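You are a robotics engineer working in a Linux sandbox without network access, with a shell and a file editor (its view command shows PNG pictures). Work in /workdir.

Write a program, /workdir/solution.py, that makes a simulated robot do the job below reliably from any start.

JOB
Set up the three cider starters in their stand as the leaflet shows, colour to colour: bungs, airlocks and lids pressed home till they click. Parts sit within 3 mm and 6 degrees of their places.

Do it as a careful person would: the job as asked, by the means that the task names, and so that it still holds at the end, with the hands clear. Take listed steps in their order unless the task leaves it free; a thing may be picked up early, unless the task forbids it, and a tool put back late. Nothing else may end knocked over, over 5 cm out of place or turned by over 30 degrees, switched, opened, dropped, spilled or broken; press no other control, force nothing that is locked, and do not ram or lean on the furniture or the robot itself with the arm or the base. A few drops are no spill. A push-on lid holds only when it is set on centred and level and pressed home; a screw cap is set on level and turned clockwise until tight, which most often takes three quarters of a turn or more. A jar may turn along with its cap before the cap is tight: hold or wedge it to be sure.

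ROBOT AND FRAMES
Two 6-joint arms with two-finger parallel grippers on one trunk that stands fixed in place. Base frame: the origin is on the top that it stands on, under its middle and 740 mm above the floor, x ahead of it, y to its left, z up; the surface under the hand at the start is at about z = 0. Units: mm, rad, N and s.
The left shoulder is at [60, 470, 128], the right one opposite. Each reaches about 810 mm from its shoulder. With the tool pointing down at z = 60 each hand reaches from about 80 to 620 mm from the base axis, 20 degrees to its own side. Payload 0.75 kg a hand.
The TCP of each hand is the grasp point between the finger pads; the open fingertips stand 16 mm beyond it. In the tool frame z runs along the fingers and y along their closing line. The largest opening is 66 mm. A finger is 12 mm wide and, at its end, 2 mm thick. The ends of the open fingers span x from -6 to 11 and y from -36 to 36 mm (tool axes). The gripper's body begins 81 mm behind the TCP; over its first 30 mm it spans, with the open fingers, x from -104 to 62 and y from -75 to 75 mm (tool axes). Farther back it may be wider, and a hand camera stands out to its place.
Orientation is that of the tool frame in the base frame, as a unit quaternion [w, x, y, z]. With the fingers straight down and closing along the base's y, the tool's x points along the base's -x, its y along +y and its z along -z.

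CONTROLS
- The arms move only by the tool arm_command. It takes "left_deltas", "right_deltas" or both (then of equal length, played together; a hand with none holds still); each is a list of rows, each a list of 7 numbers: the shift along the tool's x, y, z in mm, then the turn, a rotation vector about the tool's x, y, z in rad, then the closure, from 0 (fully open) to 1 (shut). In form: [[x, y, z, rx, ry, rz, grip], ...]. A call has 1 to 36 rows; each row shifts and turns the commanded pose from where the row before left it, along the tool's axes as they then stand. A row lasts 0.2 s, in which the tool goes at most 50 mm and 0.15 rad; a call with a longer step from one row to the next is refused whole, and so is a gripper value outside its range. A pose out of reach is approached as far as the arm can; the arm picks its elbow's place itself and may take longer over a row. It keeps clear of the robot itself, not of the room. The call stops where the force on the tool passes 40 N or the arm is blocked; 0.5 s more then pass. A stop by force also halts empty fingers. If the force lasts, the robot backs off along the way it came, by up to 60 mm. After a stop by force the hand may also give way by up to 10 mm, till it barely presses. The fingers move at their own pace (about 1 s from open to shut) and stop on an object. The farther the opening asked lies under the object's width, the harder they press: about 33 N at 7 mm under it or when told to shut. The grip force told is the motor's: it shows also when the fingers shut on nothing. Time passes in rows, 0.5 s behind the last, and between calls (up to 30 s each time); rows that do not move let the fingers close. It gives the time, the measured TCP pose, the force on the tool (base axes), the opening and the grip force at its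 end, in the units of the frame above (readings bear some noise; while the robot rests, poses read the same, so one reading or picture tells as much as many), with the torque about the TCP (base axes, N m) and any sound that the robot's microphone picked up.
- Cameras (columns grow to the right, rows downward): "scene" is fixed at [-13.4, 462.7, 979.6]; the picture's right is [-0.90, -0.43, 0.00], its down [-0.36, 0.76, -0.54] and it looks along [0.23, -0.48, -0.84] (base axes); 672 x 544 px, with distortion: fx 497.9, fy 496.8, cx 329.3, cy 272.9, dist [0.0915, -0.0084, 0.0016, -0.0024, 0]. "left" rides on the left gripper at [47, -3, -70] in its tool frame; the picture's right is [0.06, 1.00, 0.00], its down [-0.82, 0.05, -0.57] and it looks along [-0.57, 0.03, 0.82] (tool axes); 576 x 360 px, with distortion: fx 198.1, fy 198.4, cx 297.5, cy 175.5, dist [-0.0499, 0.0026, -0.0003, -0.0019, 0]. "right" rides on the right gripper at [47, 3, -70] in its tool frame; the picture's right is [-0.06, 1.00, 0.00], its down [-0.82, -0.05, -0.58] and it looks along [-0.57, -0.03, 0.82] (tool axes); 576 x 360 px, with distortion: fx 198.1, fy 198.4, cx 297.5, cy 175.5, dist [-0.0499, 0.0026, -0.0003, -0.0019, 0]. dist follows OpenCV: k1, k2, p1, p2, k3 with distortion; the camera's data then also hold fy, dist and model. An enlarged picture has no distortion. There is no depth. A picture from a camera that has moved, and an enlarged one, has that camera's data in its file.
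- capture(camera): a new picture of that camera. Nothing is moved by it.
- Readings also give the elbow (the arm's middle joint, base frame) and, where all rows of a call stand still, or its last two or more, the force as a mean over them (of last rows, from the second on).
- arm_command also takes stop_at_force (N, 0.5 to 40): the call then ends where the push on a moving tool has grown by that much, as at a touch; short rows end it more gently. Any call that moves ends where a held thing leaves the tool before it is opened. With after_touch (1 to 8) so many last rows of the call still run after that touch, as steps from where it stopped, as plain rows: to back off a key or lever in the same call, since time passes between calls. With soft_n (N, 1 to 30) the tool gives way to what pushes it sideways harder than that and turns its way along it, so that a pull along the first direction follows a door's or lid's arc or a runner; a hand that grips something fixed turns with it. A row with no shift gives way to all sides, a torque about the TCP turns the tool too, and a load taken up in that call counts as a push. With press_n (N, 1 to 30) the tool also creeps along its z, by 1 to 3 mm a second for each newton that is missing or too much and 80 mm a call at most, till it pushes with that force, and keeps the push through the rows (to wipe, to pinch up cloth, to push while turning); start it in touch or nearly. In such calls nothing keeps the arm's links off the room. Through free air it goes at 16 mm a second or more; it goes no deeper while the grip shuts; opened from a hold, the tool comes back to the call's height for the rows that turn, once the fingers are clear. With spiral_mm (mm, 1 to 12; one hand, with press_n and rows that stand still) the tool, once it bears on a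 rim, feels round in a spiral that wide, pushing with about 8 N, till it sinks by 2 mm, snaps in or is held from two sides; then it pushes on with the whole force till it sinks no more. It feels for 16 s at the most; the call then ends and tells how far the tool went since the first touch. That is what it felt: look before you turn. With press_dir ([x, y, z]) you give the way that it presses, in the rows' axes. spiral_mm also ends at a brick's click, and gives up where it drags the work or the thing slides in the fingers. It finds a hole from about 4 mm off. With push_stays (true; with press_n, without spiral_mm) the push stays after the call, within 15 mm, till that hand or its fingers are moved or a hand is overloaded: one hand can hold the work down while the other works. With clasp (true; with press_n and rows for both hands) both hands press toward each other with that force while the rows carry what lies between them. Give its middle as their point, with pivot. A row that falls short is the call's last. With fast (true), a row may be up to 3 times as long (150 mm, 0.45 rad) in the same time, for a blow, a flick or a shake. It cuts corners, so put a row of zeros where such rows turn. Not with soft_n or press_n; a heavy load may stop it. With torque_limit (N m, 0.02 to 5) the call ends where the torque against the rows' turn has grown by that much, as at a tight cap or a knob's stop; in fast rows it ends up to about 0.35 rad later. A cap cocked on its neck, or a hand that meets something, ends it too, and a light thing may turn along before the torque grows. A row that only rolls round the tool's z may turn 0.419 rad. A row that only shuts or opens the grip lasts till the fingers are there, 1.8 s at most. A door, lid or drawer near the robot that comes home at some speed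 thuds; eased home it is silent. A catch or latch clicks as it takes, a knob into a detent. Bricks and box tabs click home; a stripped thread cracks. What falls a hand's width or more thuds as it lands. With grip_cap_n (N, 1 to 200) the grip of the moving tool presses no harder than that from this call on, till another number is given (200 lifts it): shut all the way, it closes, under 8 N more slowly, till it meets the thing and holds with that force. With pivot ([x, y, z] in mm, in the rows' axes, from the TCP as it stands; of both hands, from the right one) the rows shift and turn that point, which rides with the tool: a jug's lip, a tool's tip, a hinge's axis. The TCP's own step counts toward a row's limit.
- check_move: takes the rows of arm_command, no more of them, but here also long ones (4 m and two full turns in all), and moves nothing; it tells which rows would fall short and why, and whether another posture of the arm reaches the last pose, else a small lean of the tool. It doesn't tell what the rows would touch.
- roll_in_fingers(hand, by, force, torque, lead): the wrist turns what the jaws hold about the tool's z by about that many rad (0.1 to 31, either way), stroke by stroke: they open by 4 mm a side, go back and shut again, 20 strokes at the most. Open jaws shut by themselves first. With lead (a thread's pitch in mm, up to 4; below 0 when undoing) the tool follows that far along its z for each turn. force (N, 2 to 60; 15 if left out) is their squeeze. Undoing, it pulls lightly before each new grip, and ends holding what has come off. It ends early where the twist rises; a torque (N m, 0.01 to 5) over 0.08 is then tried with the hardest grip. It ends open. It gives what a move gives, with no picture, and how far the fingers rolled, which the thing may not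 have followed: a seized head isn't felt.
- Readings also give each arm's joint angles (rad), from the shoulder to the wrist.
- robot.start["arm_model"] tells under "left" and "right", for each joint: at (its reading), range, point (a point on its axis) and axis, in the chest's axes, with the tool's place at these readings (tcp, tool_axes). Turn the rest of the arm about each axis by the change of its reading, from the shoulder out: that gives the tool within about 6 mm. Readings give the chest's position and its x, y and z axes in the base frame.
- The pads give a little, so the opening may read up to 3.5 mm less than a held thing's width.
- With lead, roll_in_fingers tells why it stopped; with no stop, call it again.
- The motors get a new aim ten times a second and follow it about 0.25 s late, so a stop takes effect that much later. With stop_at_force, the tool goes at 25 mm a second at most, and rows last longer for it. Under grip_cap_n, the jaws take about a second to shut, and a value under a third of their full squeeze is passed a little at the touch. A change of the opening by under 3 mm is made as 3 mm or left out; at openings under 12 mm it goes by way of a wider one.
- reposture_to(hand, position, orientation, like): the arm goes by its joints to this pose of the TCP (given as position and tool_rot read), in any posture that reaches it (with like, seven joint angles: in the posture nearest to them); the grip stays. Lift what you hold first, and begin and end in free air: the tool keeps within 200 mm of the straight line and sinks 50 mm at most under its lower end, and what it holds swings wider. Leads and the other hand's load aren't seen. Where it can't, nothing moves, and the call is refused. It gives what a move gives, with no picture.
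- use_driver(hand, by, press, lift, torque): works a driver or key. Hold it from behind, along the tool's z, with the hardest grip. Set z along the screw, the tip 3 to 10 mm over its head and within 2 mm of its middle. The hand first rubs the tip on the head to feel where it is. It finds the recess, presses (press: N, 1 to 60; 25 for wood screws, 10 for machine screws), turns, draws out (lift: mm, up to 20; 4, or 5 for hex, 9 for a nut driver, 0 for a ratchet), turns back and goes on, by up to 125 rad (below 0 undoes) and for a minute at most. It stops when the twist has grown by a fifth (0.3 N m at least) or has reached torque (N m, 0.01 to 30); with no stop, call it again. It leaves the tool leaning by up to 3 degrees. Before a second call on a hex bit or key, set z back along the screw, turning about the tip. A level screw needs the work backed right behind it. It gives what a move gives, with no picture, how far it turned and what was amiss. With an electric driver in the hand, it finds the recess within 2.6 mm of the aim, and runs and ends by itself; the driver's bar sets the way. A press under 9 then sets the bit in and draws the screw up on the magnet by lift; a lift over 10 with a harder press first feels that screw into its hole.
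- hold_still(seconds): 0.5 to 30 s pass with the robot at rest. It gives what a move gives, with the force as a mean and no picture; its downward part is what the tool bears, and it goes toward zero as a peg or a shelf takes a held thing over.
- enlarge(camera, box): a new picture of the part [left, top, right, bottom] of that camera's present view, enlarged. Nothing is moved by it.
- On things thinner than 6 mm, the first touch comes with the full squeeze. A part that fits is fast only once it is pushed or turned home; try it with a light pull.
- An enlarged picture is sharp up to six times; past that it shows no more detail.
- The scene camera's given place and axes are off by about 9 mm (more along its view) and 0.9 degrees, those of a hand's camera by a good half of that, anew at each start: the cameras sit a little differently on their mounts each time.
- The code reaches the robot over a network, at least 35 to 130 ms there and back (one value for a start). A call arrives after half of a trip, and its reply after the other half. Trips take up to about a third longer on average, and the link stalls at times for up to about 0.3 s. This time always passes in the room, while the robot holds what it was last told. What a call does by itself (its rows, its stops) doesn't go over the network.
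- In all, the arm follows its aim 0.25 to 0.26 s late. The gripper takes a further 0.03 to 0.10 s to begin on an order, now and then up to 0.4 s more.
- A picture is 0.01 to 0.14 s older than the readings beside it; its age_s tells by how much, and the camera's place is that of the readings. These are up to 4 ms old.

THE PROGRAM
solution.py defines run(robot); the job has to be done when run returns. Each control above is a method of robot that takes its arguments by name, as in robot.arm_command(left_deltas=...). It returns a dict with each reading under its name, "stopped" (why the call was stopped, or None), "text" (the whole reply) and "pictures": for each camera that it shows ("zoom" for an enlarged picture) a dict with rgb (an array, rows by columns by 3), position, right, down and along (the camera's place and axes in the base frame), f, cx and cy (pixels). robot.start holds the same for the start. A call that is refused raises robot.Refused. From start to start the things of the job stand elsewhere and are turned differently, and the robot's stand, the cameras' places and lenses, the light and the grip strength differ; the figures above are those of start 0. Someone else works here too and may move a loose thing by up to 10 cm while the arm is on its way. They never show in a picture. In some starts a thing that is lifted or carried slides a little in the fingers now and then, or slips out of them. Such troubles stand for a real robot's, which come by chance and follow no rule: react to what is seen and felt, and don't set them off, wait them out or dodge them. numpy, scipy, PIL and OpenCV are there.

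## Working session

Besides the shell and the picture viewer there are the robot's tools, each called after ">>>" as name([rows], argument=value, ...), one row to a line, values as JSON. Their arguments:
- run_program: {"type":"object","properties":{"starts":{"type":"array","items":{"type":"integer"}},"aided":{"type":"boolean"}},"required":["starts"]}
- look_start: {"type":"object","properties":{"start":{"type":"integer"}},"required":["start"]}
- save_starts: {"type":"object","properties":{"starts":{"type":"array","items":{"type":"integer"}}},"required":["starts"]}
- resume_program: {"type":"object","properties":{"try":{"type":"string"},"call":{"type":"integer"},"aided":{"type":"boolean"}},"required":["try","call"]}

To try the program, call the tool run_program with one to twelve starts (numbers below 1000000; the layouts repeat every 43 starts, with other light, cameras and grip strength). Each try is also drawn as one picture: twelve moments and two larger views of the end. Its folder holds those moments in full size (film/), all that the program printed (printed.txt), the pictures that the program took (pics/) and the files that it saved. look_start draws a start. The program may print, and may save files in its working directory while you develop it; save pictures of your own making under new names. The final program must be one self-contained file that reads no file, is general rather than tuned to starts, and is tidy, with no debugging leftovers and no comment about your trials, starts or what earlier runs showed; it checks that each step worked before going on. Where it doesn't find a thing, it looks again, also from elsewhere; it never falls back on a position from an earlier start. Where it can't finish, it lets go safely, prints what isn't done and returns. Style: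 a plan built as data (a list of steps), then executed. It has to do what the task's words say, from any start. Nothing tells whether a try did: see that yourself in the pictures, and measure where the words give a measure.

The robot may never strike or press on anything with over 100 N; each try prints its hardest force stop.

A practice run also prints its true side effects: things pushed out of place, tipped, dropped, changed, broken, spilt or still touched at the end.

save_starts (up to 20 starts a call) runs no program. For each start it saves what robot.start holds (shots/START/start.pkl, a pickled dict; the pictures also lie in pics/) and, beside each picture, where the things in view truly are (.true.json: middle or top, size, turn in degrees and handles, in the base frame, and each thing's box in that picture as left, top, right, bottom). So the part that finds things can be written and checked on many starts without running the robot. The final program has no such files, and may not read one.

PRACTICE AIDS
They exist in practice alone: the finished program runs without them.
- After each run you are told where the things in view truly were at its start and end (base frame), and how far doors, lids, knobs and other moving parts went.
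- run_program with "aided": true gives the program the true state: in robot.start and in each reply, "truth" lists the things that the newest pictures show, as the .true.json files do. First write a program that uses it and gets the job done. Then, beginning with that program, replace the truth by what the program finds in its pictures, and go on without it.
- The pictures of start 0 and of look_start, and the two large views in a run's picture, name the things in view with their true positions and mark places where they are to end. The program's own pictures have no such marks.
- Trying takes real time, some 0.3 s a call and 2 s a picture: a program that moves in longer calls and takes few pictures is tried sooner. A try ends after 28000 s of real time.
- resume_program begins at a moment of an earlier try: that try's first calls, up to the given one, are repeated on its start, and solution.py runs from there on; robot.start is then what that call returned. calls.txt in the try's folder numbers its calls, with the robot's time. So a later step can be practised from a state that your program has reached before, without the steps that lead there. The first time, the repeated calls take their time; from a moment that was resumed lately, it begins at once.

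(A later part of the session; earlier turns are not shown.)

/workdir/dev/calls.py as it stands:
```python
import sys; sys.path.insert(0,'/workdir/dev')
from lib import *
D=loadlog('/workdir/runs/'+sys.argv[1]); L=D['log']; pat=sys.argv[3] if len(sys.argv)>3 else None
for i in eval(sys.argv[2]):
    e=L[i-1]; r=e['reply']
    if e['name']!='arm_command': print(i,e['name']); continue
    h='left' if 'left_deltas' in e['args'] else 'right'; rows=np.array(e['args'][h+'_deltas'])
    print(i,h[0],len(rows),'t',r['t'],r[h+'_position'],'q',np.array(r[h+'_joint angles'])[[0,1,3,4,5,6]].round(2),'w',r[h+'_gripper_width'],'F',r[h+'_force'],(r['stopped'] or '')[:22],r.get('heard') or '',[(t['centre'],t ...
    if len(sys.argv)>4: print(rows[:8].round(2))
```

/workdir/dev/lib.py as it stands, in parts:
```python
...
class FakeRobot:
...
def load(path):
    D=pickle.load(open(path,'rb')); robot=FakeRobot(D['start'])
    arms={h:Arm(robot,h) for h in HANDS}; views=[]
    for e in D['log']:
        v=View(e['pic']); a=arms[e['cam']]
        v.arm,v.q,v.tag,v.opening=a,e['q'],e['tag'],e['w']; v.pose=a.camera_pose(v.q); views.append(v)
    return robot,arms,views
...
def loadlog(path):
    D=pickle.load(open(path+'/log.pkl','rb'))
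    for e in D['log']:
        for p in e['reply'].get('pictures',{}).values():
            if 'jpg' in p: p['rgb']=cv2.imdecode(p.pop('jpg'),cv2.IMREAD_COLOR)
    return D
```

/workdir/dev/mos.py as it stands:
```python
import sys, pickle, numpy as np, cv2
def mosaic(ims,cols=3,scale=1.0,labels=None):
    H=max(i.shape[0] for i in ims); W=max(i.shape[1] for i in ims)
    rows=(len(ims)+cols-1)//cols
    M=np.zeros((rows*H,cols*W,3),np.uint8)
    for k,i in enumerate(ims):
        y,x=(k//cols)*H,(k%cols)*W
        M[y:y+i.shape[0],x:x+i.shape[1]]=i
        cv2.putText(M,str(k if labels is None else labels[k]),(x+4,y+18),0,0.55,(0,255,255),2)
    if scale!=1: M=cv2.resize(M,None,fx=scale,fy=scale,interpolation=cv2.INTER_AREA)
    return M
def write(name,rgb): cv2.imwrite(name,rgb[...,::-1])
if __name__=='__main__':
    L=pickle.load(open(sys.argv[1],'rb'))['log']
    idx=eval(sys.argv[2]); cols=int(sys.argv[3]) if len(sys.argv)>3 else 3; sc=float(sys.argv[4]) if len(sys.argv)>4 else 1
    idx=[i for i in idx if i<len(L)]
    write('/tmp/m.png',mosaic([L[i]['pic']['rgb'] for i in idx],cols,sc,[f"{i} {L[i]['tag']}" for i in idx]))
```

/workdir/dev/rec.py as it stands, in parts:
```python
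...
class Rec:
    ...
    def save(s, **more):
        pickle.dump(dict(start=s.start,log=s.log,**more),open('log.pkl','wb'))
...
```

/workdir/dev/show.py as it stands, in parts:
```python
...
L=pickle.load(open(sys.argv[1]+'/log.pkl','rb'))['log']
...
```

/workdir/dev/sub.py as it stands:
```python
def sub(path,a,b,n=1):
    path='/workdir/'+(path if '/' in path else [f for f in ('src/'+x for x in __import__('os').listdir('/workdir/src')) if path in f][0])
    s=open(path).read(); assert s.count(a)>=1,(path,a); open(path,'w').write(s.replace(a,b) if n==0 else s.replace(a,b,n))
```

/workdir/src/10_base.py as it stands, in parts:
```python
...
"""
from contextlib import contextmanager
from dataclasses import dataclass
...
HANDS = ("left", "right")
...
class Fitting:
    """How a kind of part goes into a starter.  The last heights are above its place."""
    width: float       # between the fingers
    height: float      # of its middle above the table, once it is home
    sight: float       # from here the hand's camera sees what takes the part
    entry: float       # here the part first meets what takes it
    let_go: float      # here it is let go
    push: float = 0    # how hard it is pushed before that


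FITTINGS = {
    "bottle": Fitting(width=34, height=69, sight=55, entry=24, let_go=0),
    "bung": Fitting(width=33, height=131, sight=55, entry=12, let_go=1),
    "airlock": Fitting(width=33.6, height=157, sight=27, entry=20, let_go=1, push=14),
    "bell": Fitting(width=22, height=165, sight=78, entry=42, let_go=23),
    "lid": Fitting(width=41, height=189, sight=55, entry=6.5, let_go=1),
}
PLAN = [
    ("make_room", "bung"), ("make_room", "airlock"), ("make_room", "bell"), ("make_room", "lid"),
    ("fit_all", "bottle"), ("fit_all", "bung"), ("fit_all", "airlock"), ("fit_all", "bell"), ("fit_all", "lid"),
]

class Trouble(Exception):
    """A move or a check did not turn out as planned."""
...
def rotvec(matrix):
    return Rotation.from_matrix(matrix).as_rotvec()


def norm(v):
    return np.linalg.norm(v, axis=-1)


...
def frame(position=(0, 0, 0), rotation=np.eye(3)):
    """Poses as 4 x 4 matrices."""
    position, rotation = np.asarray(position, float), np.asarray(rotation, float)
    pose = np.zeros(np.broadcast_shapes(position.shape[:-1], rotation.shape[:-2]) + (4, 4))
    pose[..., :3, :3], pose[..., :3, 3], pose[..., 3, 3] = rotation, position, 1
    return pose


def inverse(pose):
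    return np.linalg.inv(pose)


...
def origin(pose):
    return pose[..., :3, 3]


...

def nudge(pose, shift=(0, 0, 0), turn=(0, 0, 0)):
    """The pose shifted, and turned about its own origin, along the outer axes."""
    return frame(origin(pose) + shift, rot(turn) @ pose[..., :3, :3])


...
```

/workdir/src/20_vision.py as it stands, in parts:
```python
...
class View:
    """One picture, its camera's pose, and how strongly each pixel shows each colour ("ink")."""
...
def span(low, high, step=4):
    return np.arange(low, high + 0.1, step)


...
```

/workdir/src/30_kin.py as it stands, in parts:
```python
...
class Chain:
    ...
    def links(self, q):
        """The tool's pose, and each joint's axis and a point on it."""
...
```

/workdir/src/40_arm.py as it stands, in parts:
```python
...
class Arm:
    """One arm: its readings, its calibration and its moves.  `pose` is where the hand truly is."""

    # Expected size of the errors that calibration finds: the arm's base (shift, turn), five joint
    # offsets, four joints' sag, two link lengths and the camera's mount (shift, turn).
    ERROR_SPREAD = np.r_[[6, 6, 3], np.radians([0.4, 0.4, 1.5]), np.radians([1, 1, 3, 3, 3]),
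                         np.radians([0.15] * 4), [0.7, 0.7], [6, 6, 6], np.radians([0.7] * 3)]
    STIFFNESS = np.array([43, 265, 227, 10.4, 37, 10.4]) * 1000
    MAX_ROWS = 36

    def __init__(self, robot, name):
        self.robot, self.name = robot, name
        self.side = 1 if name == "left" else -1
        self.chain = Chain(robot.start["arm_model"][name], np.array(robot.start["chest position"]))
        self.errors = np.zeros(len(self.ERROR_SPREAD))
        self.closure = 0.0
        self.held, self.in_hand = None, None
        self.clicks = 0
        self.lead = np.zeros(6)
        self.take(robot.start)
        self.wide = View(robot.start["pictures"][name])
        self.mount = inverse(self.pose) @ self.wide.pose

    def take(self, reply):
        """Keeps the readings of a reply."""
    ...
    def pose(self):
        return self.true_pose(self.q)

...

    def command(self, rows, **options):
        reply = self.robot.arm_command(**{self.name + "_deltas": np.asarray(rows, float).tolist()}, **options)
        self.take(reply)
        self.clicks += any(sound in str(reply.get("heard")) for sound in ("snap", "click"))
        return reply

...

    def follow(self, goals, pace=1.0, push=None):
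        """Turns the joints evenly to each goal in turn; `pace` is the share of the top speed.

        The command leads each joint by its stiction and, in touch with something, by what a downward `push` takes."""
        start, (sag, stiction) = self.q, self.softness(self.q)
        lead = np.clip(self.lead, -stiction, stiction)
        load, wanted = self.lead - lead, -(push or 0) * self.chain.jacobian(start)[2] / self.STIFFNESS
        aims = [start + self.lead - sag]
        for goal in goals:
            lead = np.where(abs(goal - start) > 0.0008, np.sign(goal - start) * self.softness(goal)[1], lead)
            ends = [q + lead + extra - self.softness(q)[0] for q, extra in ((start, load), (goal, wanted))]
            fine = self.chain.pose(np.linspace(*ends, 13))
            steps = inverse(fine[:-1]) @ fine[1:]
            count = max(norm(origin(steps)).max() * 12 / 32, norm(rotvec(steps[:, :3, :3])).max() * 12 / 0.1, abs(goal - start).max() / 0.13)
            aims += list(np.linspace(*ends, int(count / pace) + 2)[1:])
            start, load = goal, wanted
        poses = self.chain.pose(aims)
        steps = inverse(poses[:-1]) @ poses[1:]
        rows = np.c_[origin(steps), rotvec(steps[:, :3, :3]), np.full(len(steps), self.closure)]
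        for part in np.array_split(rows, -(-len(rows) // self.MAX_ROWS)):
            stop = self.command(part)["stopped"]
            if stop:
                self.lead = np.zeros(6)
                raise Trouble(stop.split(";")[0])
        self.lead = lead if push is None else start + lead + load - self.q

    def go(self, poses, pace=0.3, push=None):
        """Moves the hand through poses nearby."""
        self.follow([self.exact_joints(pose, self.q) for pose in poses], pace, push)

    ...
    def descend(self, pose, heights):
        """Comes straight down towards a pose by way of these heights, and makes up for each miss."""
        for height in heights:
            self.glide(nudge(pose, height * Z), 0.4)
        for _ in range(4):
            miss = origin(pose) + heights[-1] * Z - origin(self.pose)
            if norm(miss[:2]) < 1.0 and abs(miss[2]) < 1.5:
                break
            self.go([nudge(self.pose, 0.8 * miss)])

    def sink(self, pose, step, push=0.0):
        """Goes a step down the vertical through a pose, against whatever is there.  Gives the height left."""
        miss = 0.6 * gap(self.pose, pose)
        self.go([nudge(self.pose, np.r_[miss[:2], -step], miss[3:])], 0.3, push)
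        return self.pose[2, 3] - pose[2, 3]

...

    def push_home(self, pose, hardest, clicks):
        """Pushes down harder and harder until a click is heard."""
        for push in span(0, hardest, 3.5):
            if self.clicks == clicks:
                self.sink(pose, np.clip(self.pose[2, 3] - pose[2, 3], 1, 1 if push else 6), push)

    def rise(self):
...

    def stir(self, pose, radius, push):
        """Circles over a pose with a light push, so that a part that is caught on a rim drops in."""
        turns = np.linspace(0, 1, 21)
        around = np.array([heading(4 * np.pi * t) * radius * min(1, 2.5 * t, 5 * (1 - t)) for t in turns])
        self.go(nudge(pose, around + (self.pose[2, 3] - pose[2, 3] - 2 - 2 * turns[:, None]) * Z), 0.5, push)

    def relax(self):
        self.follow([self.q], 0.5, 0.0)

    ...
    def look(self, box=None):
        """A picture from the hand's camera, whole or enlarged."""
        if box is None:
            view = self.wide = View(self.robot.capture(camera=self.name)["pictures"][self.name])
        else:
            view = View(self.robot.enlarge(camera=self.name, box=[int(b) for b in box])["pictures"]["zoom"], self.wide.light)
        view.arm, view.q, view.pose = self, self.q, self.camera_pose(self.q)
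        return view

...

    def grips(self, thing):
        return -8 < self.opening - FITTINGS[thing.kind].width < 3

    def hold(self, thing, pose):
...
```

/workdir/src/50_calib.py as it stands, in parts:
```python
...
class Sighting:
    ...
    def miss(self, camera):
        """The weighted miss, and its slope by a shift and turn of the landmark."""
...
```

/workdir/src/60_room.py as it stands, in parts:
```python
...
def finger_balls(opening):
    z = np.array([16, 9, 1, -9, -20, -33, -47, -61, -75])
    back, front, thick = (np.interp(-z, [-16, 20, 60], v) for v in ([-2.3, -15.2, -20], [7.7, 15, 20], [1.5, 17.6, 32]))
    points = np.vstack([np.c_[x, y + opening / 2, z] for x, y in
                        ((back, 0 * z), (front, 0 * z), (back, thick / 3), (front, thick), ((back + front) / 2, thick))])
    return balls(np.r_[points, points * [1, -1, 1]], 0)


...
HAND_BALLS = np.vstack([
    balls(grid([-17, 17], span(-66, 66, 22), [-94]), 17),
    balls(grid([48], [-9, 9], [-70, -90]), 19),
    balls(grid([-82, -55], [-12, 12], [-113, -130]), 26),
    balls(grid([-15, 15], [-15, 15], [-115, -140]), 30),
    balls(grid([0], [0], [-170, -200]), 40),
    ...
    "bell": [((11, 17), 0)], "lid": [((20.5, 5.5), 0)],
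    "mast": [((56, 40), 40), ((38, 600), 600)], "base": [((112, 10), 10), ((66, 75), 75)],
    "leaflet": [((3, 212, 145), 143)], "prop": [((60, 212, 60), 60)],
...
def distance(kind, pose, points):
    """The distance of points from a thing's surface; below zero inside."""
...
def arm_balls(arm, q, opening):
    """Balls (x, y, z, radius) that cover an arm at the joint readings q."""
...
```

```bash
cd /workdir && python3 - <<'E'
import pickle,glob,collections
for r in sorted(glob.glob('runs/019_start*')):
    D=pickle.load(open(r+'/log.pkl','rb')); n=0
    for i,e in enumerate(D['log']):
        rep=e['reply']
        ks=[k for k in rep if 'reach' in k or 'short' in k]
        if ks and n<4:
            n+=1
            h='left' if 'left' in ks[0] else 'right'
            print(r,i,e['tag'],ks,rep[ks[0]],rep[h+'_position'],rep[h+'_joint angles'])
D=pickle.load(open('runs/019_start1/log.pkl','rb'))
print(D['start']['arm_model']['right']['range'])
print([k for k in D['log'][100]['reply']])
E
grep -n "!!" runs/019_start*/trace.txt | grep -v "None snap" | cut -c1-250
```

```text
runs/019_start1 434 part green airlock ['right hand out of reach, approached as far as the arm can'] row 2 (row 2: the arm would meet the robot's body; short by 6.0 mm and 0.0 rad) [193.3, -384.0, 63.1] [-0.045, -0.255, 0.0, 2.588, 0.506, 1.253, 0.661]
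runs/019_start1 435 part green airlock ['right hand out of reach, approached as far as the arm can'] row 1 (row 1: the arm would meet the robot's body; short by 5.0 mm and 0.0 rad) [192.8, -384.1, 61.7] [-0.045, -0.251, 0.0, 2.59, 0.508, 1.25, 0.66]
runs/019_start1 436 part green airlock ['right hand out of reach, approached as far as the arm can'] row 1 (row 1: the arm would meet the robot's body; short by 5.0 mm and 0.0 rad) [192.6, -384.1, 61.6] [-0.045, -0.251, 0.0, 2.592, 0.508, 1.25, 0.66]
runs/019_start1 437 part green airlock ['right hand out of reach, approached as far as the arm can'] row 1 (row 1: the arm would meet the robot's body; short by 6.0 mm and 0.0 rad) [192.4, -384.0, 61.5] [-0.045, -0.251, 0.0, 2.592, 0.508, 1.25, 0.66]
[[-3.05433, 3.05433], [-1.81514, 1.22173], [0.0, 0.0], [0.03491, 3.10669], [-3.05433, 3.05433], [-1.8326, 2.19911], [-3.05433, 3.05433]]
['stopped', 'text', 't', 'left_position', 'left_tool_rot', 'left_force', 'left_moment', 'left_gripper_width', 'left_finger_force', 'left_joint angles', 'left_elbow', 'right_position', 'right_tool_rot', 'right_force', 'right_moment', 'right_gripper_width', 'right_finger_force', 'right_joint angles', 'right_elbow', "left joints allow a turn about the tool's z of", 'chest position', 'chest axes', 'truth', 'pictures']
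runs/019_start0/trace.txt:21: 102 t 192     !! left stopped in row 4 (left hand): the force on the tool passed its limit at 40 N (the readings are from after the stop); the commanded pose is now the measured one None F [-3.1, 13.0, -6.1] w 32.9
runs/019_start0/trace.txt:47: 149 t 363     !! left stopped in row 4 (left hand): the force on the tool passed its limit at 40 N (the readings are from after the stop); the commanded pose is now the measured one None F [-5.1, 20.4, -8.9] w 32.5
runs/019_start1/trace.txt:285: 661 t 765     !! left stopped in row 1 (left hand): the force on the tool passed its limit at 40 N (the readings are from after the stop); the commanded pose is now the measured one None F [-2.0, 1.7, 0.1] w 32.0
runs/019_start14/trace.txt:357: 742 t 885     !! right stopped in row 1 (right hand): the force on the tool passed its limit at 40 N (the readings are from after the stop); the commanded pose is now the measured one snap F [4.2, 2.6, 4.8] w 20.5
```

```bash
cd /workdir && export OMP_NUM_THREADS=1 OPENBLAS_NUM_THREADS=1 && cat > /tmp/a.py <<'E'
exec(open('/workdir/dev/lib.py').read())
import glob
for r in sorted(glob.glob('runs/019_start*')):
    D=pickle.load(open(r+'/log.pkl','rb'))
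    arms={h:Arm(FakeRobot(D['start']),h) for h in HANDS}
    rows=[]
    for i,e in enumerate(D['log']):
        rep=e['reply']
        if e['name']!='arm_command': continue
        h='left' if 'left_deltas' in e['args'] else 'right'
        a=arms[h]; a.take(rep)
        pts,rad=arm_balls(a,a.q,a.opening); pts=pts[:-7]; rad=rad[:-7]
        J=a.chain.links(a.q)[2]; sh,el=J[1],J[2]
        up=sh+np.linspace(0,1,12)[:,None]*(el-sh)
        d_up=(norm(pts[:,None]-up)-rad[:,None]); k=np.unravel_index(d_up.argmin(),d_up.shape)
        d_base=(distance('base',frame(sh*[1,1,0]),pts)-rad)
        rows.append((i,h,d_up.min().round(),k[0],k[1],d_base.min().round(),d_base.argmin(),any('reach' in x for x in rep),a.q.round(2),origin(a.pose).round()))
    print(r)
    for x in sorted(rows,key=lambda x:x[2])[:3]: print('  up',x)
    for x in sorted(rows,key=lambda x:x[5])[:3]: print('  base',x)
print(len(finger_balls(30)),HAND_BALLS.shape)
E
python3 /tmp/a.py 2>&1 | cut -c1-200 | sed 's/np.float64//g; s/np.int64//g; s/array//g'
sed -n 275,290p runs/019_start1/trace.txt | cut -c1-170; sed -n 340,362p runs/019_start14/trace.txt | cut -c1-170
```

```text
runs/019_start0
  up (75, 'left', (140.0), (110), (5), (84.0), (18), False, ([-1.65, -0.1 ,  2.22,  0.27,  1.67, -2.73]), ([100., 297., 123.]))
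  up (76, 'left', (140.0), (110), (5), (91.0), (18), False, ([-1.66, -0.1 ,  2.22,  0.27,  1.66, -2.73]), ([100., 297., 122.]))
  up (77, 'left', (140.0), (110), (5), (91.0), (18), False, ([-1.66, -0.1 ,  2.22,  0.28,  1.67, -2.73]), ([100., 297., 122.]))
  base (70, 'left', (146.0), (110), (6), (83.0), (18), False, ([-1.66, -0.15,  2.16,  0.28,  1.78, -2.69]), ([100., 298., 153.]))
  base (75, 'left', (140.0), (110), (5), (84.0), (18), False, ([-1.65, -0.1 ,  2.22,  0.27,  1.67, -2.73]), ([100., 297., 123.]))
  base (71, 'left', (146.0), (110), (6), (85.0), (18), False, ([-1.65, -0.14,  2.16,  0.28,  1.77, -2.69]), ([100., 297., 151.]))
runs/019_start1
  up (496, 'right', (83.0), (97), (0), (15.0), (97), False, ([ 0.1 , -0.36,  2.62, -2.72, -1.13, -2.31]), ([ 195., -383.,   57.]))
  up (497, 'right', (83.0), (97), (0), (15.0), (97), False, ([ 0.1 , -0.36,  2.62, -2.72, -1.13, -2.31]), ([ 195., -383.,   57.]))
  up (499, 'right', (83.0), (97), (0), (15.0), (97), False, ([ 0.1 , -0.36,  2.62, -2.72, -1.13, -2.31]), ([ 195., -383.,   57.]))
  base (474, 'right', (84.0), (97), (0), (14.0), (97), False, ([ 0.09, -0.36,  2.61,  0.41,  1.16,  0.84]), ([ 192., -383.,   61.]))
  base (475, 'right', (84.0), (97), (0), (14.0), (97), False, ([ 0.09, -0.36,  2.61,  0.41,  1.16,  0.84]), ([ 192., -383.,   61.]))
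  base (476, 'right', (84.0), (97), (0), (14.0), (97), False, ([ 0.09, -0.36,  2.61,  0.41,  1.16,  0.84]), ([ 192., -383.,   61.]))
runs/019_start14
  up (237, 'left', (97.0), (110), (2), (19.0), (18), False, ([-1.28, -0.13,  2.54,  0.22,  1.16, -2.77]), ([141., 345.,  32.]))
  up (238, 'left', (97.0), (110), (2), (20.0), (18), False, ([-1.28, -0.13,  2.54,  0.22,  1.16, -2.77]), ([141., 344.,  32.]))
  up (236, 'left', (98.0), (110), (2), (15.0), (18), False, ([-1.27, -0.14,  2.53,  0.22,  1.16, -2.76]), ([141., 343.,  34.]))
  base (236, 'left', (98.0), (110), (2), (15.0), (18), False, ([-1.27, -0.14,  2.53,  0.22,  1.16, -2.76]), ([141., 343.,  34.]))
  base (235, 'left', (99.0), (110), (2), (19.0), (18), False, ([-1.28, -0.17,  2.51,  0.21,  1.21, -2.75]), ([140., 342.,  44.]))
  base (237, 'left', (97.0), (110), (2), (19.0), (18), False, ([-1.28, -0.13,  2.54,  0.22,  1.16, -2.77]), ([141., 345.,  32.]))
runs/019_start2
  up (168, 'left', (127.0), (106), (1), (59.0), (106), False, ([-1.66, -0.54,  2.44,  0.03,  1.24, -0.14]), ([ 49., 289., 120.]))
  up (169, 'left', (127.0), (106), (1), (58.0), (106), False, ([-1.65, -0.54,  2.44,  0.02,  1.25, -0.14]), ([ 49., 289., 120.]))
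  up (170, 'left', (127.0), (106), (1), (58.0), (106), False, ([-1.65, -0.54,  2.44,  0.02,  1.25, -0.14]), ([ 49., 290., 120.]))
  base (169, 'left', (127.0), (106), (1), (58.0), (106), False, ([-1.65, -0.54,  2.44,  0.02,  1.25, -0.14]), ([ 49., 289., 120.]))
  base (170, 'left', (127.0), (106), (1), (58.0), (106), False, ([-1.65, -0.54,  2.44,  0.02,  1.25, -0.14]), ([ 49., 290., 120.]))
  base (167, 'left', (128.0), (106), (1), (59.0), (106), False, ([-1.66, -0.54,  2.44,  0.03,  1.24, -0.14]), ([ 49., 288., 120.]))
runs/019_start3
  up (214, 'left', (74.0), (107), (0), (8.0), (106), False, ([-1.35, -0.52,  2.73,  0.01,  0.94, -0.09]), ([ 92., 333.,  39.]))
  up (209, 'left', (75.0), (106), (0), (9.0), (106), False, ([-1.36, -0.57,  2.69,  0.01,  1.03, -0.11]), ([ 91., 331.,  56.]))
  up (210, 'left', (75.0), (106), (0), (9.0), (106), False, ([-1.35, -0.57,  2.69,  0.  ,  1.03, -0.11]), ([ 91., 331.,  55.]))
  base (214, 'left', (74.0), (107), (0), (8.0), (106), False, ([-1.35, -0.52,  2.73,  0.01,  0.94, -0.09]), ([ 92., 333.,  39.]))
  base (209, 'left', (75.0), (106), (0), (9.0), (106), False, ([-1.36, -0.57,  2.69,  0.01,  1.03, -0.11]), ([ 91., 331.,  56.]))
  base (210, 'left', (75.0), (106), (0), (9.0), (106), False, ([-1.35, -0.57,  2.69,  0.  ,  1.03, -0.11]), ([ 91., 331.,  55.]))
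runs/019_start5
  up (179, 'left', (110.0), (108), (3), (71.0), (67), False, ([-0.24, -0.47,  2.4 , -0.05,  1.4 ,  2.69]), ([213., 423., 121.]))
  up (180, 'left', (110.0), (108), (3), (75.0), (67), False, ([-0.25, -0.47,  2.4 , -0.04,  1.41,  2.7 ]), ([213., 423., 121.]))
  up (181, 'left', (110.0), (108), (3), (75.0), (67), False, ([-0.25, -0.47,  2.4 , -0.04,  1.41,  2.7 ]), ([213., 423., 121.]))
  base (179, 'left', (110.0), (108), (3), (71.0), (67), False, ([-0.24, -0.47,  2.4 , -0.05,  1.4 ,  2.69]), ([213., 423., 121.]))
  base (178, 'left', (116.0), (108), (3), (73.0), (67), False, ([-0.25, -0.48,  2.36, -0.04,  1.45,  2.69]), ([215., 422., 132.]))
  base (176, 'left', (122.0), (108), (4), (75.0), (66), False, ([-0.25, -0.49,  2.32, -0.05,  1.51,  2.69]), ([214., 422., 149.]))
90 (36, 4)
 646 t 752   see_starter red airlock sup 0.71/0.71 moved [ 0.7  1.2 -0.6] est-true [1.  0.6 0.2] tilt 0/0 true [398. 176. 157.]
 651 t 756     descend 1 miss [ 0.4  0.8 -0. ] [ 0.  -0.1 -0.1]
 653 t 758     sink 1.0 push 0 off [0.3 0.9 0.8] [-0.1 -0.1 -0.2] Fz 1.1 
 654 t 759     sink 1.0 push 4 off [-0.   0.5  0.6] [ 0.1 -0.2 -0.2] Fz 5.1 
 655 t 760     sink 1.0 push 7 off [-0.3 -0.2  0.4] [-0.1 -0.1 -0.1] Fz 15.4 
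 656 t 760     sink 1.0 push 10 off [-0.3 -0.4  0.3] [-0.4  0.1 -0.1] Fz 16.8 
 657 t 761     sink 1.0 push 14 off [-0.4 -0.3  0.3] [-0.4  0.1 -0.1] Fz 20.3 
 658 t 762     sink 1.0 push 18 off [-0.5 -0.4  0.3] [-0.4  0.1  0. ] Fz 23.5 
 659 t 763     sink 1.0 push 21 off [-0.6 -0.5  0.2] [-0.4  0.1  0. ] Fz 28.1 
 660 t 764     sink 1.0 push 24 off [-0.7 -0.6  0.2] [-0.4  0.1  0.1] Fz 34.1 
 661 t 765     !! left stopped in row 1 (left hand): the force on the tool passed its limit at 40 N (the readings are from after the stop); the commanded pose is now the 
 661 t 765 RECOVER stopped in row 1 (left hand): the force on the tool passed its limit at 40 N (the readings are from after the stop)
 667 t 770 PRESS red airlock
 670 t 774   at left [406. 171. 240.] q [-0.74  0.37  1.04  0.07  1.78  0.64] miss [ 0.2 -0.   0.5]
 671 t 774   see_starter red airlock sup 0.66/0.66 moved [ 0.3 -0.   0.5] est-true [1.3 0.6 0.6] tilt 0/0 true [398. 176. 157.]
 675 t 777     descend 1 miss [-0.1 -0.7 -1.2] [-0.1 -0.1  0.1]
 714 t 860   see_starter bell sup 0.74/0.74 moved [-1.7 -0.3  2. ] est-true [1.9 0.9 1.6] tilt 0/0 true [ 381. -146.  165.]
 719 t 864     descend 9.5 miss [-0.5  0.8 -0.4] [ 0.2 -0.1  0.1]
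 720 t 865     sink 6.0 push 2 off [-1.1 -0.7  4.7] [-0.1 -0.5  0.2] Fz 6.3 
 721 t 866     sink 3.7 push 2 off [-0.8 -1.   2.7] [-0.1 -0.5 -0.1] Fz 8.6 
 722 t 867     sink 1.7 push 2 off [-0.5 -1.   2.2] [-0.2 -0.3 -0.1] Fz -2.1 
 727 t 872   see_starter red lid sup 0.78/0.78 moved [3.2 2.3 1.8] est-true [4.1 4.2 0.3] tilt 0/15 true [ 382. -147.  192.]
 727 t 872 PRESS red lid
 730 t 875   at right [ 391. -143.  270.] q [ 0.77  0.23  1.13  0.03  1.57 -0.04] miss [-0.9 -1.1 -0.4]
 731 t 875   see_starter red lid sup 0.77/0.77 moved [-0.7 -0.1 -0.4] est-true [ 3.4  4.1 -0.1] tilt 0/15 true [ 382. -147.  192.]
 734 t 878     descend 5 miss [-0.7  0.7  0.2] [ 0.2 -0.   0.2]
 735 t 879     sink 5.2 push 0 off [-0.3  1.6  2.4] [ 0.1 -0.5  0.3] Fz 12.1 
 736 t 880     sink 1.0 push 4 off [-0.5  1.3  2.2] [-0.  -0.5  0.2] Fz 12.5 
 737 t 881     sink 1.0 push 7 off [-0.5  1.1  2.2] [ 0.1 -0.3  0.2] Fz 15.0 
 738 t 882     sink 1.0 push 10 off [-0.7  0.9  2.1] [ 0.1 -0.3  0.2] Fz 19.6 
 739 t 882     sink 1.0 push 14 off [-1.3  0.1  2.4] [-0.2 -0.2  0.1] Fz 22.5 
 740 t 883     sink 1.0 push 18 off [-1.3 -0.1  2.4] [-0.2 -0.2  0.3] Fz 27.2 
 741 t 884     sink 1.0 push 21 off [-1.6 -0.5  2.2] [-0.2 -0.3  0. ] Fz 34.0 
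 742 t 885     !! right stopped in row 1 (right hand): the force on the tool passed its limit at 40 N (the readings are from after the stop); the commanded pose is now th
 742 t 885 RECOVER stopped in row 1 (right hand): the force on the tool passed its limit at 40 N (the readings are from after the stop)
 746 t 888 PICK green lid green True
 749 t 895   at right [197.  -8.  76.] q [ 1.28  0.36  1.6   0.04  0.97 -0.06] miss [-3.3 -1.4  1.1]
 751 t 895   see_part green lid sup 0.70/0.70 moved [0.2 0.8 0.7] est-true [-0.5  1.5  0.2] tilt 0/0 true [197.  -7.   6.]
 756 t 899     descend 28 miss [0.3 0.9 0.9] [-0.3  0.  -0.2]
```

```bash
cd /workdir && mkdir -p old && cp -r src old/src_019 && cat dev/sub.py && python3 - <<'E'
exec(open('/workdir/dev/sub.py').read())
sub('base','''    width: float       # between the fingers
    height: float      # of its middle above the table, once it is home''','''    height: float      # of its middle above the table, once it is home''')
sub('base','''    "bottle": Fitting(width=34, height=69, sight=55, entry=24, let_go=0),
    "bung": Fitting(width=33, height=131, sight=55, entry=12, let_go=1),
    "airlock": Fitting(width=33.6, height=157, sight=27, entry=20, let_go=1, push=14),
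    "bell": Fitting(width=22, height=165, sight=78, entry=42, let_go=23),
    "lid": Fitting(width=41, height=189, sight=55, entry=6.5, let_go=1),
}
PLAN = [
    ("make_room", "bung"), ("make_room", "airlock"), ("make_room", "bell"), ("make_room", "lid"),
    ("fit_all", "bottle"), ("fit_all", "bung"), ("fit_all", "airlock"), ("fit_all", "bell"), ("fit_all", "lid"),
]''','''    "bottle": Fitting(height=69, sight=55, entry=24, let_go=-3),
    "bung": Fitting(height=131, sight=55, entry=12, let_go=1),
    "airlock": Fitting(height=157, sight=27, entry=20, let_go=1, push=14),
    "bell": Fitting(height=165, sight=78, entry=42, let_go=23),
    "lid": Fitting(height=189, sight=55, entry=6.5, let_go=1),
}
PLAN = [
    ("survey",),
    ("make_room",),
    ("fit_all", "bottle"),
    ("fit_all", "bung"),
    ("fit_all", "airlock"),
    ("fit_all", "bell"),
    ("fit_all", "lid"),
]''')
sub('base','''def nudge(pose,''','''def tilt(pose):
    return np.arccos(np.clip(pose[..., 2, 2], -1, 1))


def nudge(pose,''')

# ---- arm
sub('arm','''        self.held, self.in_hand = None, None
''','''        self.grip, self.held, self.in_hand = None, None, None
''')
sub('arm','''    def command(self, rows, **options):
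        reply = self.robot.arm_command(**{self.name + "_deltas": np.asarray(rows, float).tolist()}, **options)
''','''    def call(self, control, **arguments):
        try:
            return getattr(self.robot, control)(**arguments)
        except self.robot.Refused as refusal:
            raise Trouble(refusal) from None

    def command(self, rows, **options):
        reply = self.call("arm_command", **{self.name + "_deltas": np.asarray(rows, float).tolist()}, **options)
''')
sub('arm','''            fine = self.chain.pose(np.linspace(*ends, 13))
            steps = inverse(fine[:-1]) @ fine[1:]
            count = max(norm(origin(steps)).max() * 12 / 32, norm(rotvec(steps[:, :3, :3])).max() * 12 / 0.1, abs(goal - start).max() / 0.13)
            aims += list(np.linspace(*ends, int(count / pace) + 2)[1:])
            start, load = goal, wanted
        poses = self.chain.pose(aims)
        steps = inverse(poses[:-1]) @ poses[1:]
        rows = np.c_[origin(steps), rotvec(steps[:, :3, :3]), np.full(len(steps), self.closure)]
        for part in np.array_split(rows, -(-len(rows) // self.MAX_ROWS)):
            stop = self.command(part)["stopped"]
            if stop:
                self.lead = np.zeros(6)
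                raise Trouble(stop.split(";")[0])
''','''            count = max(12 * self.strides(np.linspace(*ends, 13)).max(), abs(goal - start).max() / 0.13)
            first, *others = np.linspace(*ends, int(count / pace) + 2)[1:]
            aims += [*np.linspace(aims[-1], first, int(self.strides([aims[-1], first])[0] / 1.3) + 2)[1:], *others]
            start, load = goal, wanted
        rows = np.c_[self.steps(aims), np.full(len(aims) - 1, self.closure)]
        for part in np.array_split(rows, -(-len(rows) // self.MAX_ROWS)):
            reply = self.command(part)
            if reply["stopped"] or any("out of reach" in key for key in reply):
                self.lead = np.zeros(6)
                raise Trouble((reply["stopped"] or "the %s arm cannot get there" % self.name).split(";")[0])
''')
sub('arm','''    def follow(self, goals''','''    def steps(self, path):
        """The shifts and turns, along the tool's axes, that lead from one set of joint angles to the next."""
        poses = self.chain.pose(path)
        steps = inverse(poses[:-1]) @ poses[1:]
        return np.c_[origin(steps), rotvec(steps[:, :3, :3])]

    def strides(self, path):
        """How many rows each of those steps takes at the top speed."""
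        steps = self.steps(path)
        return np.maximum(norm(steps[:, :3]) / 32, norm(steps[:, 3:]) / 0.1)

    def follow(self, goals''')
sub('arm','''                break
            self.go([nudge(self.pose, 0.8 * miss)])''','''                break
            if miss[2] < -8:
                raise Trouble("something is in the way of the %s hand" % self.name)
            self.go([nudge(self.pose, 0.8 * miss)])''')
sub('arm','''    def push_home(self, pose, hardest, clicks):
        """Pushes down harder and harder until a click is heard."""
        for push in span(0, hardest, 3.5):
            if self.clicks == clicks:
                self.sink(pose, np.clip(self.pose[2, 3] - pose[2, 3], 1, 1 if push else 6), push)
''','''    def push_home(self, pose, hardest):
        """Pushes down harder and harder until a click is heard or the robot stops the push."""
        clicks = self.clicks
        with suppress(Trouble):
            for push in self.PUSHES:
                if self.clicks == clicks and push <= hardest:
                    self.sink(pose, np.clip(self.pose[2, 3] - pose[2, 3], 1, 1 if push else 6), push)
''')
sub('arm','''    MAX_ROWS = 36
''','''    PUSHES = (0, 3.5, 7, 10.5, 14, 17.5, 21, 25, 30, 36)
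    MAX_ROWS = 36
''')
s=open('/workdir/src/40_arm.py').read()
a=s.index('    def stir('); b=s.index('    def relax(')
s=s[:a]+s[b:]
open('/workdir/src/40_arm.py','w').write(s)
sub('arm','''View(self.robot.capture(camera=self.name)["pictures"]''','''View(self.call("capture", camera=self.name)["pictures"]''')
sub('arm','''View(self.robot.enlarge(camera=self.name, box=''','''View(self.call("enlarge", camera=self.name, box=''')
sub('arm','''    def grips(self, thing):
        return -8 < self.opening - FITTINGS[thing.kind].width < 3
''','''    def grips(self):
        return -8 < self.opening - self.grip.width < 3
''')
sub('base','from contextlib import contextmanager','from contextlib import contextmanager, suppress')
sub('room','"base": [((112, 10), 10), ((66, 75), 75)]','"base": [((112, 10), 10), ((76, 75), 75)]')
E
grep -h snap runs/019_start*/trace.txt | grep sink | awk '{for(i=1;i<=NF;i++) if($i=="push") printf "%s ", $(i+1)}'; echo; for s in 1 2 3 14; do echo -n "$s: "; grep -h "snap" runs/019_start$s/trace.txt | grep sink | awk '{for(i=1;i<=NF;i++) if($i=="push") printf "%s ", $(i+1)}'; echo; done
python3 dev/calls.py 018_start6 "range(80,92)" "starter bottle" 2>&1 | cut -c1-220
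```

```text
def sub(path,a,b,n=1):
    path='/workdir/'+(path if '/' in path else [f for f in ('src/'+x for x in __import__('os').listdir('/workdir/src')) if path in f][0])
    s=open(path).read(); assert s.count(a)>=1,(path,a); open(path,'w').write(s.replace(a,b) if n==0 else s.replace(a,b,n))
14 21 21 21 7 14 14 14 14 10 21 14 14 18 10 10 10 10 14 10 14 18 18 21 10 14 14 21 14 14 14 18 10 
1: 14 21 21 21 
2: 14 18 10 10 10 10 14 10 14 
3: 18 18 21 10 14 14 21 14 14 
14: 7 14 14 14 14 10 21 14 
80 l 1 t 132.0 [386.6, 323.2, 168.6] q [ 0.43 -0.22  2.06 -0.02  0.91 -0.21] w 0.0 F [0.3, -0.1, 0.8]   [([368.0, 396.0, 28.0], 90), ([95.0, 321.0, 61.0], 0), ([292.0, 432.0, 61.0], 0)]
81 l 1 t 132.8 [386.6, 323.2, 168.6] q [ 0.43 -0.22  2.06 -0.02  0.91 -0.21] w 0.0 F [-1.2, 0.7, 0.0]   [([368.0, 396.0, 28.0], 90), ([95.0, 321.0, 61.0], 0), ([292.0, 432.0, 61.0], 0)]
82 l 1 t 134.2 [386.6, 323.2, 168.5] q [ 0.43 -0.22  2.06 -0.02  0.91 -0.21] w 52.3 F [0.6, -0.5, 1.1]   [([368.0, 396.0, 28.0], 90), ([95.0, 321.0, 61.0], 0), ([292.0, 432.0, 61.0], 0)]
83 r 1 t 135.0 [303.3, -421.9, 252.1] q [ 0.19 -0.37  1.86  0.    1.64  0.  ] w 66.0 F [0.9, 0.8, 1.2]   [([368.0, 396.0, 28.0], 90), ([95.0, 321.0, 61.0], 0), ([292.0, 432.0, 61.0], 0)]
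84 l 9 t 137.5 [296.2, 438.8, 259.5] q [-0.04 -0.42  1.9   0.21  1.64 -1.35] w 52.3 F [1.9, -1.3, -4.7]   [([368.0, 396.0, 28.0], 90), ([95.0, 321.0, 61.0], 0), ([292.0, 432.0, 61.0], 0)]
85 l 1 t 138.3 [295.7, 439.0, 260.0] q [-0.04 -0.42  1.9   0.21  1.64 -1.35] w 52.3 F [2.7, -1.3, -4.2]   [([368.0, 396.0, 28.0], 90), ([95.0, 321.0, 61.0], 0), ([292.0, 432.0, 61.0], 0)]
86 capture
87 l 1 t 139.7 [295.7, 439.1, 260.4] q [-0.04 -0.42  1.9   0.21  1.64 -1.35] w 52.3 F [2.5, -1.7, -3.7]   [([368.0, 396.0, 28.0], 90), ([95.0, 321.0, 61.0], 0), ([292.0, 432.0, 61.0], 0)]
88 l 15 t 143.3 [380.8, 367.2, 174.3] q [ 0.2   0.19  1.57  0.2   1.77 -2.5 ] w 52.3 F [-9.4, 2.5, -3.8]   [([368.0, 396.0, 28.0], 90), ([95.0, 321.0, 61.0], 0), ([292.0, 432.0, 61.0], 0)]
89 l 1 t 144.1 [381.0, 367.1, 174.1] q [ 0.2   0.19  1.57  0.2   1.77 -2.5 ] w 52.3 F [-8.0, 2.0, -2.8]   [([368.0, 396.0, 28.0], 90), ([95.0, 321.0, 61.0], 0), ([292.0, 432.0, 61.0], 0)]
90 capture
91 enlarge
```

```bash
cd /workdir && grep -n "PUSHES\|def call\|def strides" src/40_arm.py && cat dev/show.py dev/fits.py && python3 - <<'E'
exec(open('/workdir/dev/lib.py').read())
D=loadlog('runs/018_start6'); L=D['log']
ims=[list(L[i]['reply']['pictures'].values())[0]['rgb'] for i in (86,90,91)]
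v=View(list(L[86]['reply']['pictures'].values())[0])
ims.append(np.dstack([v.ink['juice']]*3))
from PIL import Image
Image.fromarray(np.vstack([np.hstack(ims[:2]),np.hstack(ims[2:])])).save('/tmp/m.png')
E
```

```text
12:    PUSHES = (0, 3.5, 7, 10.5, 14, 17.5, 21, 25, 30, 36)
80:    def call(self, control, **arguments):
109:    def strides(self, path):
178:            for push in self.PUSHES:
import sys,pickle; sys.path.insert(0,'/workdir/dev')
from mos import *
L=pickle.load(open(sys.argv[1]+'/log.pkl','rb'))['log']
P=[(i,e) for i,e in enumerate(L) if e['name'] in('capture','enlarge') and eval(sys.argv[2],dict(i=i,tag=e['tag'],zoom=e['name']=='enlarge'))]
print([(i,e['tag']) for i,e in P])
write('/tmp/m.png',mosaic([list(e['reply']['pictures'].values())[0]['rgb'] for i,e in P],int(sys.argv[3]),float(sys.argv[4]),[f"{i} {e['tag']}" for i,e in P]))
# usage: fits.py RUN "cond(i,tag)" cols scale [nofit] -> /tmp/m.png ; draws last fit on each picture
import sys; sys.path.insert(0,'/workdir/dev')
from lib import *
ims=[]
for run in sys.argv[1].split(','):
    D=loadlog('/workdir/runs/'+run); L=D['log']
    for i,e in enumerate(L):
        if not e['reply'].get('pictures'): continue
        tag=e['tag']; zoom=e['name']=='enlarge'
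        if not eval(sys.argv[2]): continue
        pic=list(e['reply']['pictures'].values())[0]; im=np.array(pic['rgb']).copy()
        if e.get('fits') and len(sys.argv)<6:
            f=max(e['fits'],key=lambda f:f['support']); v=View(pic,f['light']); v.pose=f['pose']
            draw(im,v,[Edge(*x) for x in f['edges']],f['colour'],f['fit'])
        cv2.putText(im,'%s %d %s'%(run[4:],i+1,tag),(4,14),0,0.5,(0,0,255),1)
        ims.append(im)
print(len(ims))
s=float(sys.argv[4]); cols=int(sys.argv[3])
ims=[cv2.resize(i,(int(576*s),int(360*s)),interpolation=cv2.INTER_AREA) for i in ims[:24]]
while len(ims)%cols: ims.append(ims[0]*0)
cv2.imwrite('/tmp/m.png',np.vstack([np.hstack(ims[k:k+cols]) for k in range(0,len(ims),cols)])[...,::-1])Traceback (most recent call last):
  File "<stdin>", line 3, in <module>
IndexError: list index out of range
```

View /tmp/m.png

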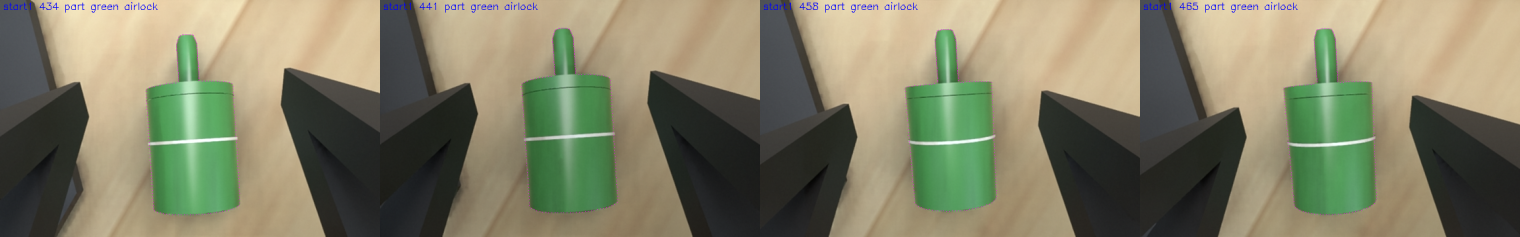

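```bash
cd /workdir && python3 - <<'E'
exec(open('/workdir/dev/lib.py').read())
D=loadlog('runs/018_start6'); L=D['log']
ims=[list(L[i]['reply']['pictures'].values())[0]['rgb'] for i in (85,89,90)]
v=View(list(L[85]['reply']['pictures'].values())[0])
ims.append(np.dstack([v.ink['juice']]*3))
from PIL import Image
Image.fromarray(np.vstack([np.hstack(ims[:2]),np.hstack(ims[2:])])).save('/tmp/m.png')
for i in range(70,82):
    e=L[i]; r=e['reply']; print(i+1,e['name'],r.get('stopped'),r.get('heard'),r.get('left_position'),r.get('left_gripper_width'),[(t['centre'],t['tilt']) for t in r.get('truth') or [] if 'starter' in t['name']][:1])
E
```

```text
Traceback (most recent call last):
  File "<stdin>", line 7, in <module>
ValueError: all the input array dimensions except for the concatenation axis must match exactly, but along dimension 0, the array at index 0 has size 358 and the array at index 1 has size 360
```

View /tmp/m.png

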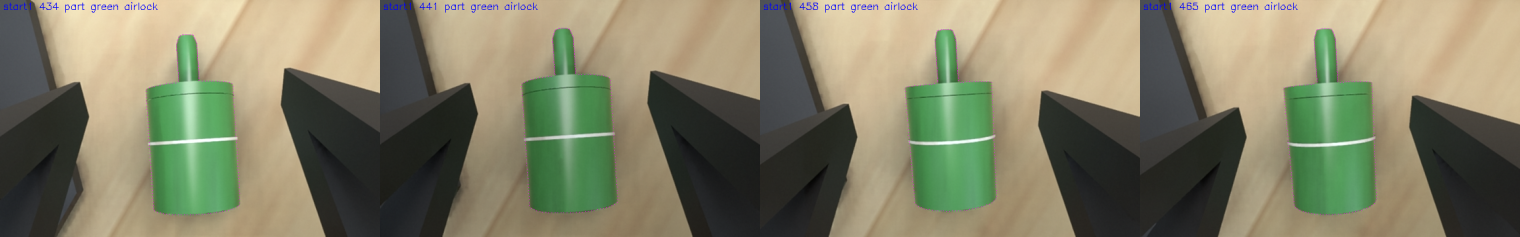

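```bash
cd /workdir && python3 - <<'E'
exec(open('/workdir/dev/lib.py').read())
D=loadlog('runs/018_start6'); L=D['log']
ims=[list(L[i]['reply']['pictures'].values())[0]['rgb'] for i in (85,89,90)]
v=View(list(L[85]['reply']['pictures'].values())[0])
ims.append(np.dstack([v.ink['juice']]*3))
ims=[cv2.resize(i,(576,360)) for i in ims]
from PIL import Image
Image.fromarray(np.vstack([np.hstack(ims[:2]),np.hstack(ims[2:])])).save('/tmp/m.png')
for i in range(70,82):
    e=L[i]; r=e['reply']; print(i+1,e['name'],r.get('stopped'),r.get('heard'),r.get('left_position'),r.get('left_gripper_width'),[(t['centre'],t['tilt']) for t in r.get('truth') or [] if 'starter' in t['name']][:1])
E
```

```text
71 arm_command None None [387.3, 322.3, 143.3] 52.1 [([382.0, 321.0, 61.0], 0)]
72 arm_command None None [387.2, 323.5, 145.0] 52.1 [([382.0, 321.0, 61.0], 0)]
73 arm_command None None [387.3, 323.5, 145.3] 52.1 [([382.0, 321.0, 61.0], 0)]
74 enlarge None None None None [([382.0, 321.0, 61.0], 0)]
75 arm_command None None [385.2, 324.2, 126.7] 52.1 [([382.0, 321.0, 61.0], 0)]
76 arm_command None None [385.7, 322.8, 115.7] 52.1 [([382.0, 321.0, 61.0], 0)]
77 arm_command None None [385.7, 322.2, 115.1] 33.6 [([383.0, 321.0, 61.0], 0)]
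78 arm_command None None [385.7, 322.1, 115.0] 33.6 [([383.0, 321.0, 61.0], 0)]
79 arm_command stopped in row 4 (left hand): the held thing left the tool; the commanded pose is now the measured one None [386.6, 323.2, 168.6] 0.0 [([368.0, 396.0, 28.0], 90)]
80 arm_command None None [386.6, 323.2, 168.6] 0.0 [([368.0, 396.0, 28.0], 90)]
81 arm_command None None [386.6, 323.2, 168.6] 0.0 [([368.0, 396.0, 28.0], 90)]
82 arm_command None None [386.6, 323.2, 168.5] 52.3 [([368.0, 396.0, 28.0], 90)]
```

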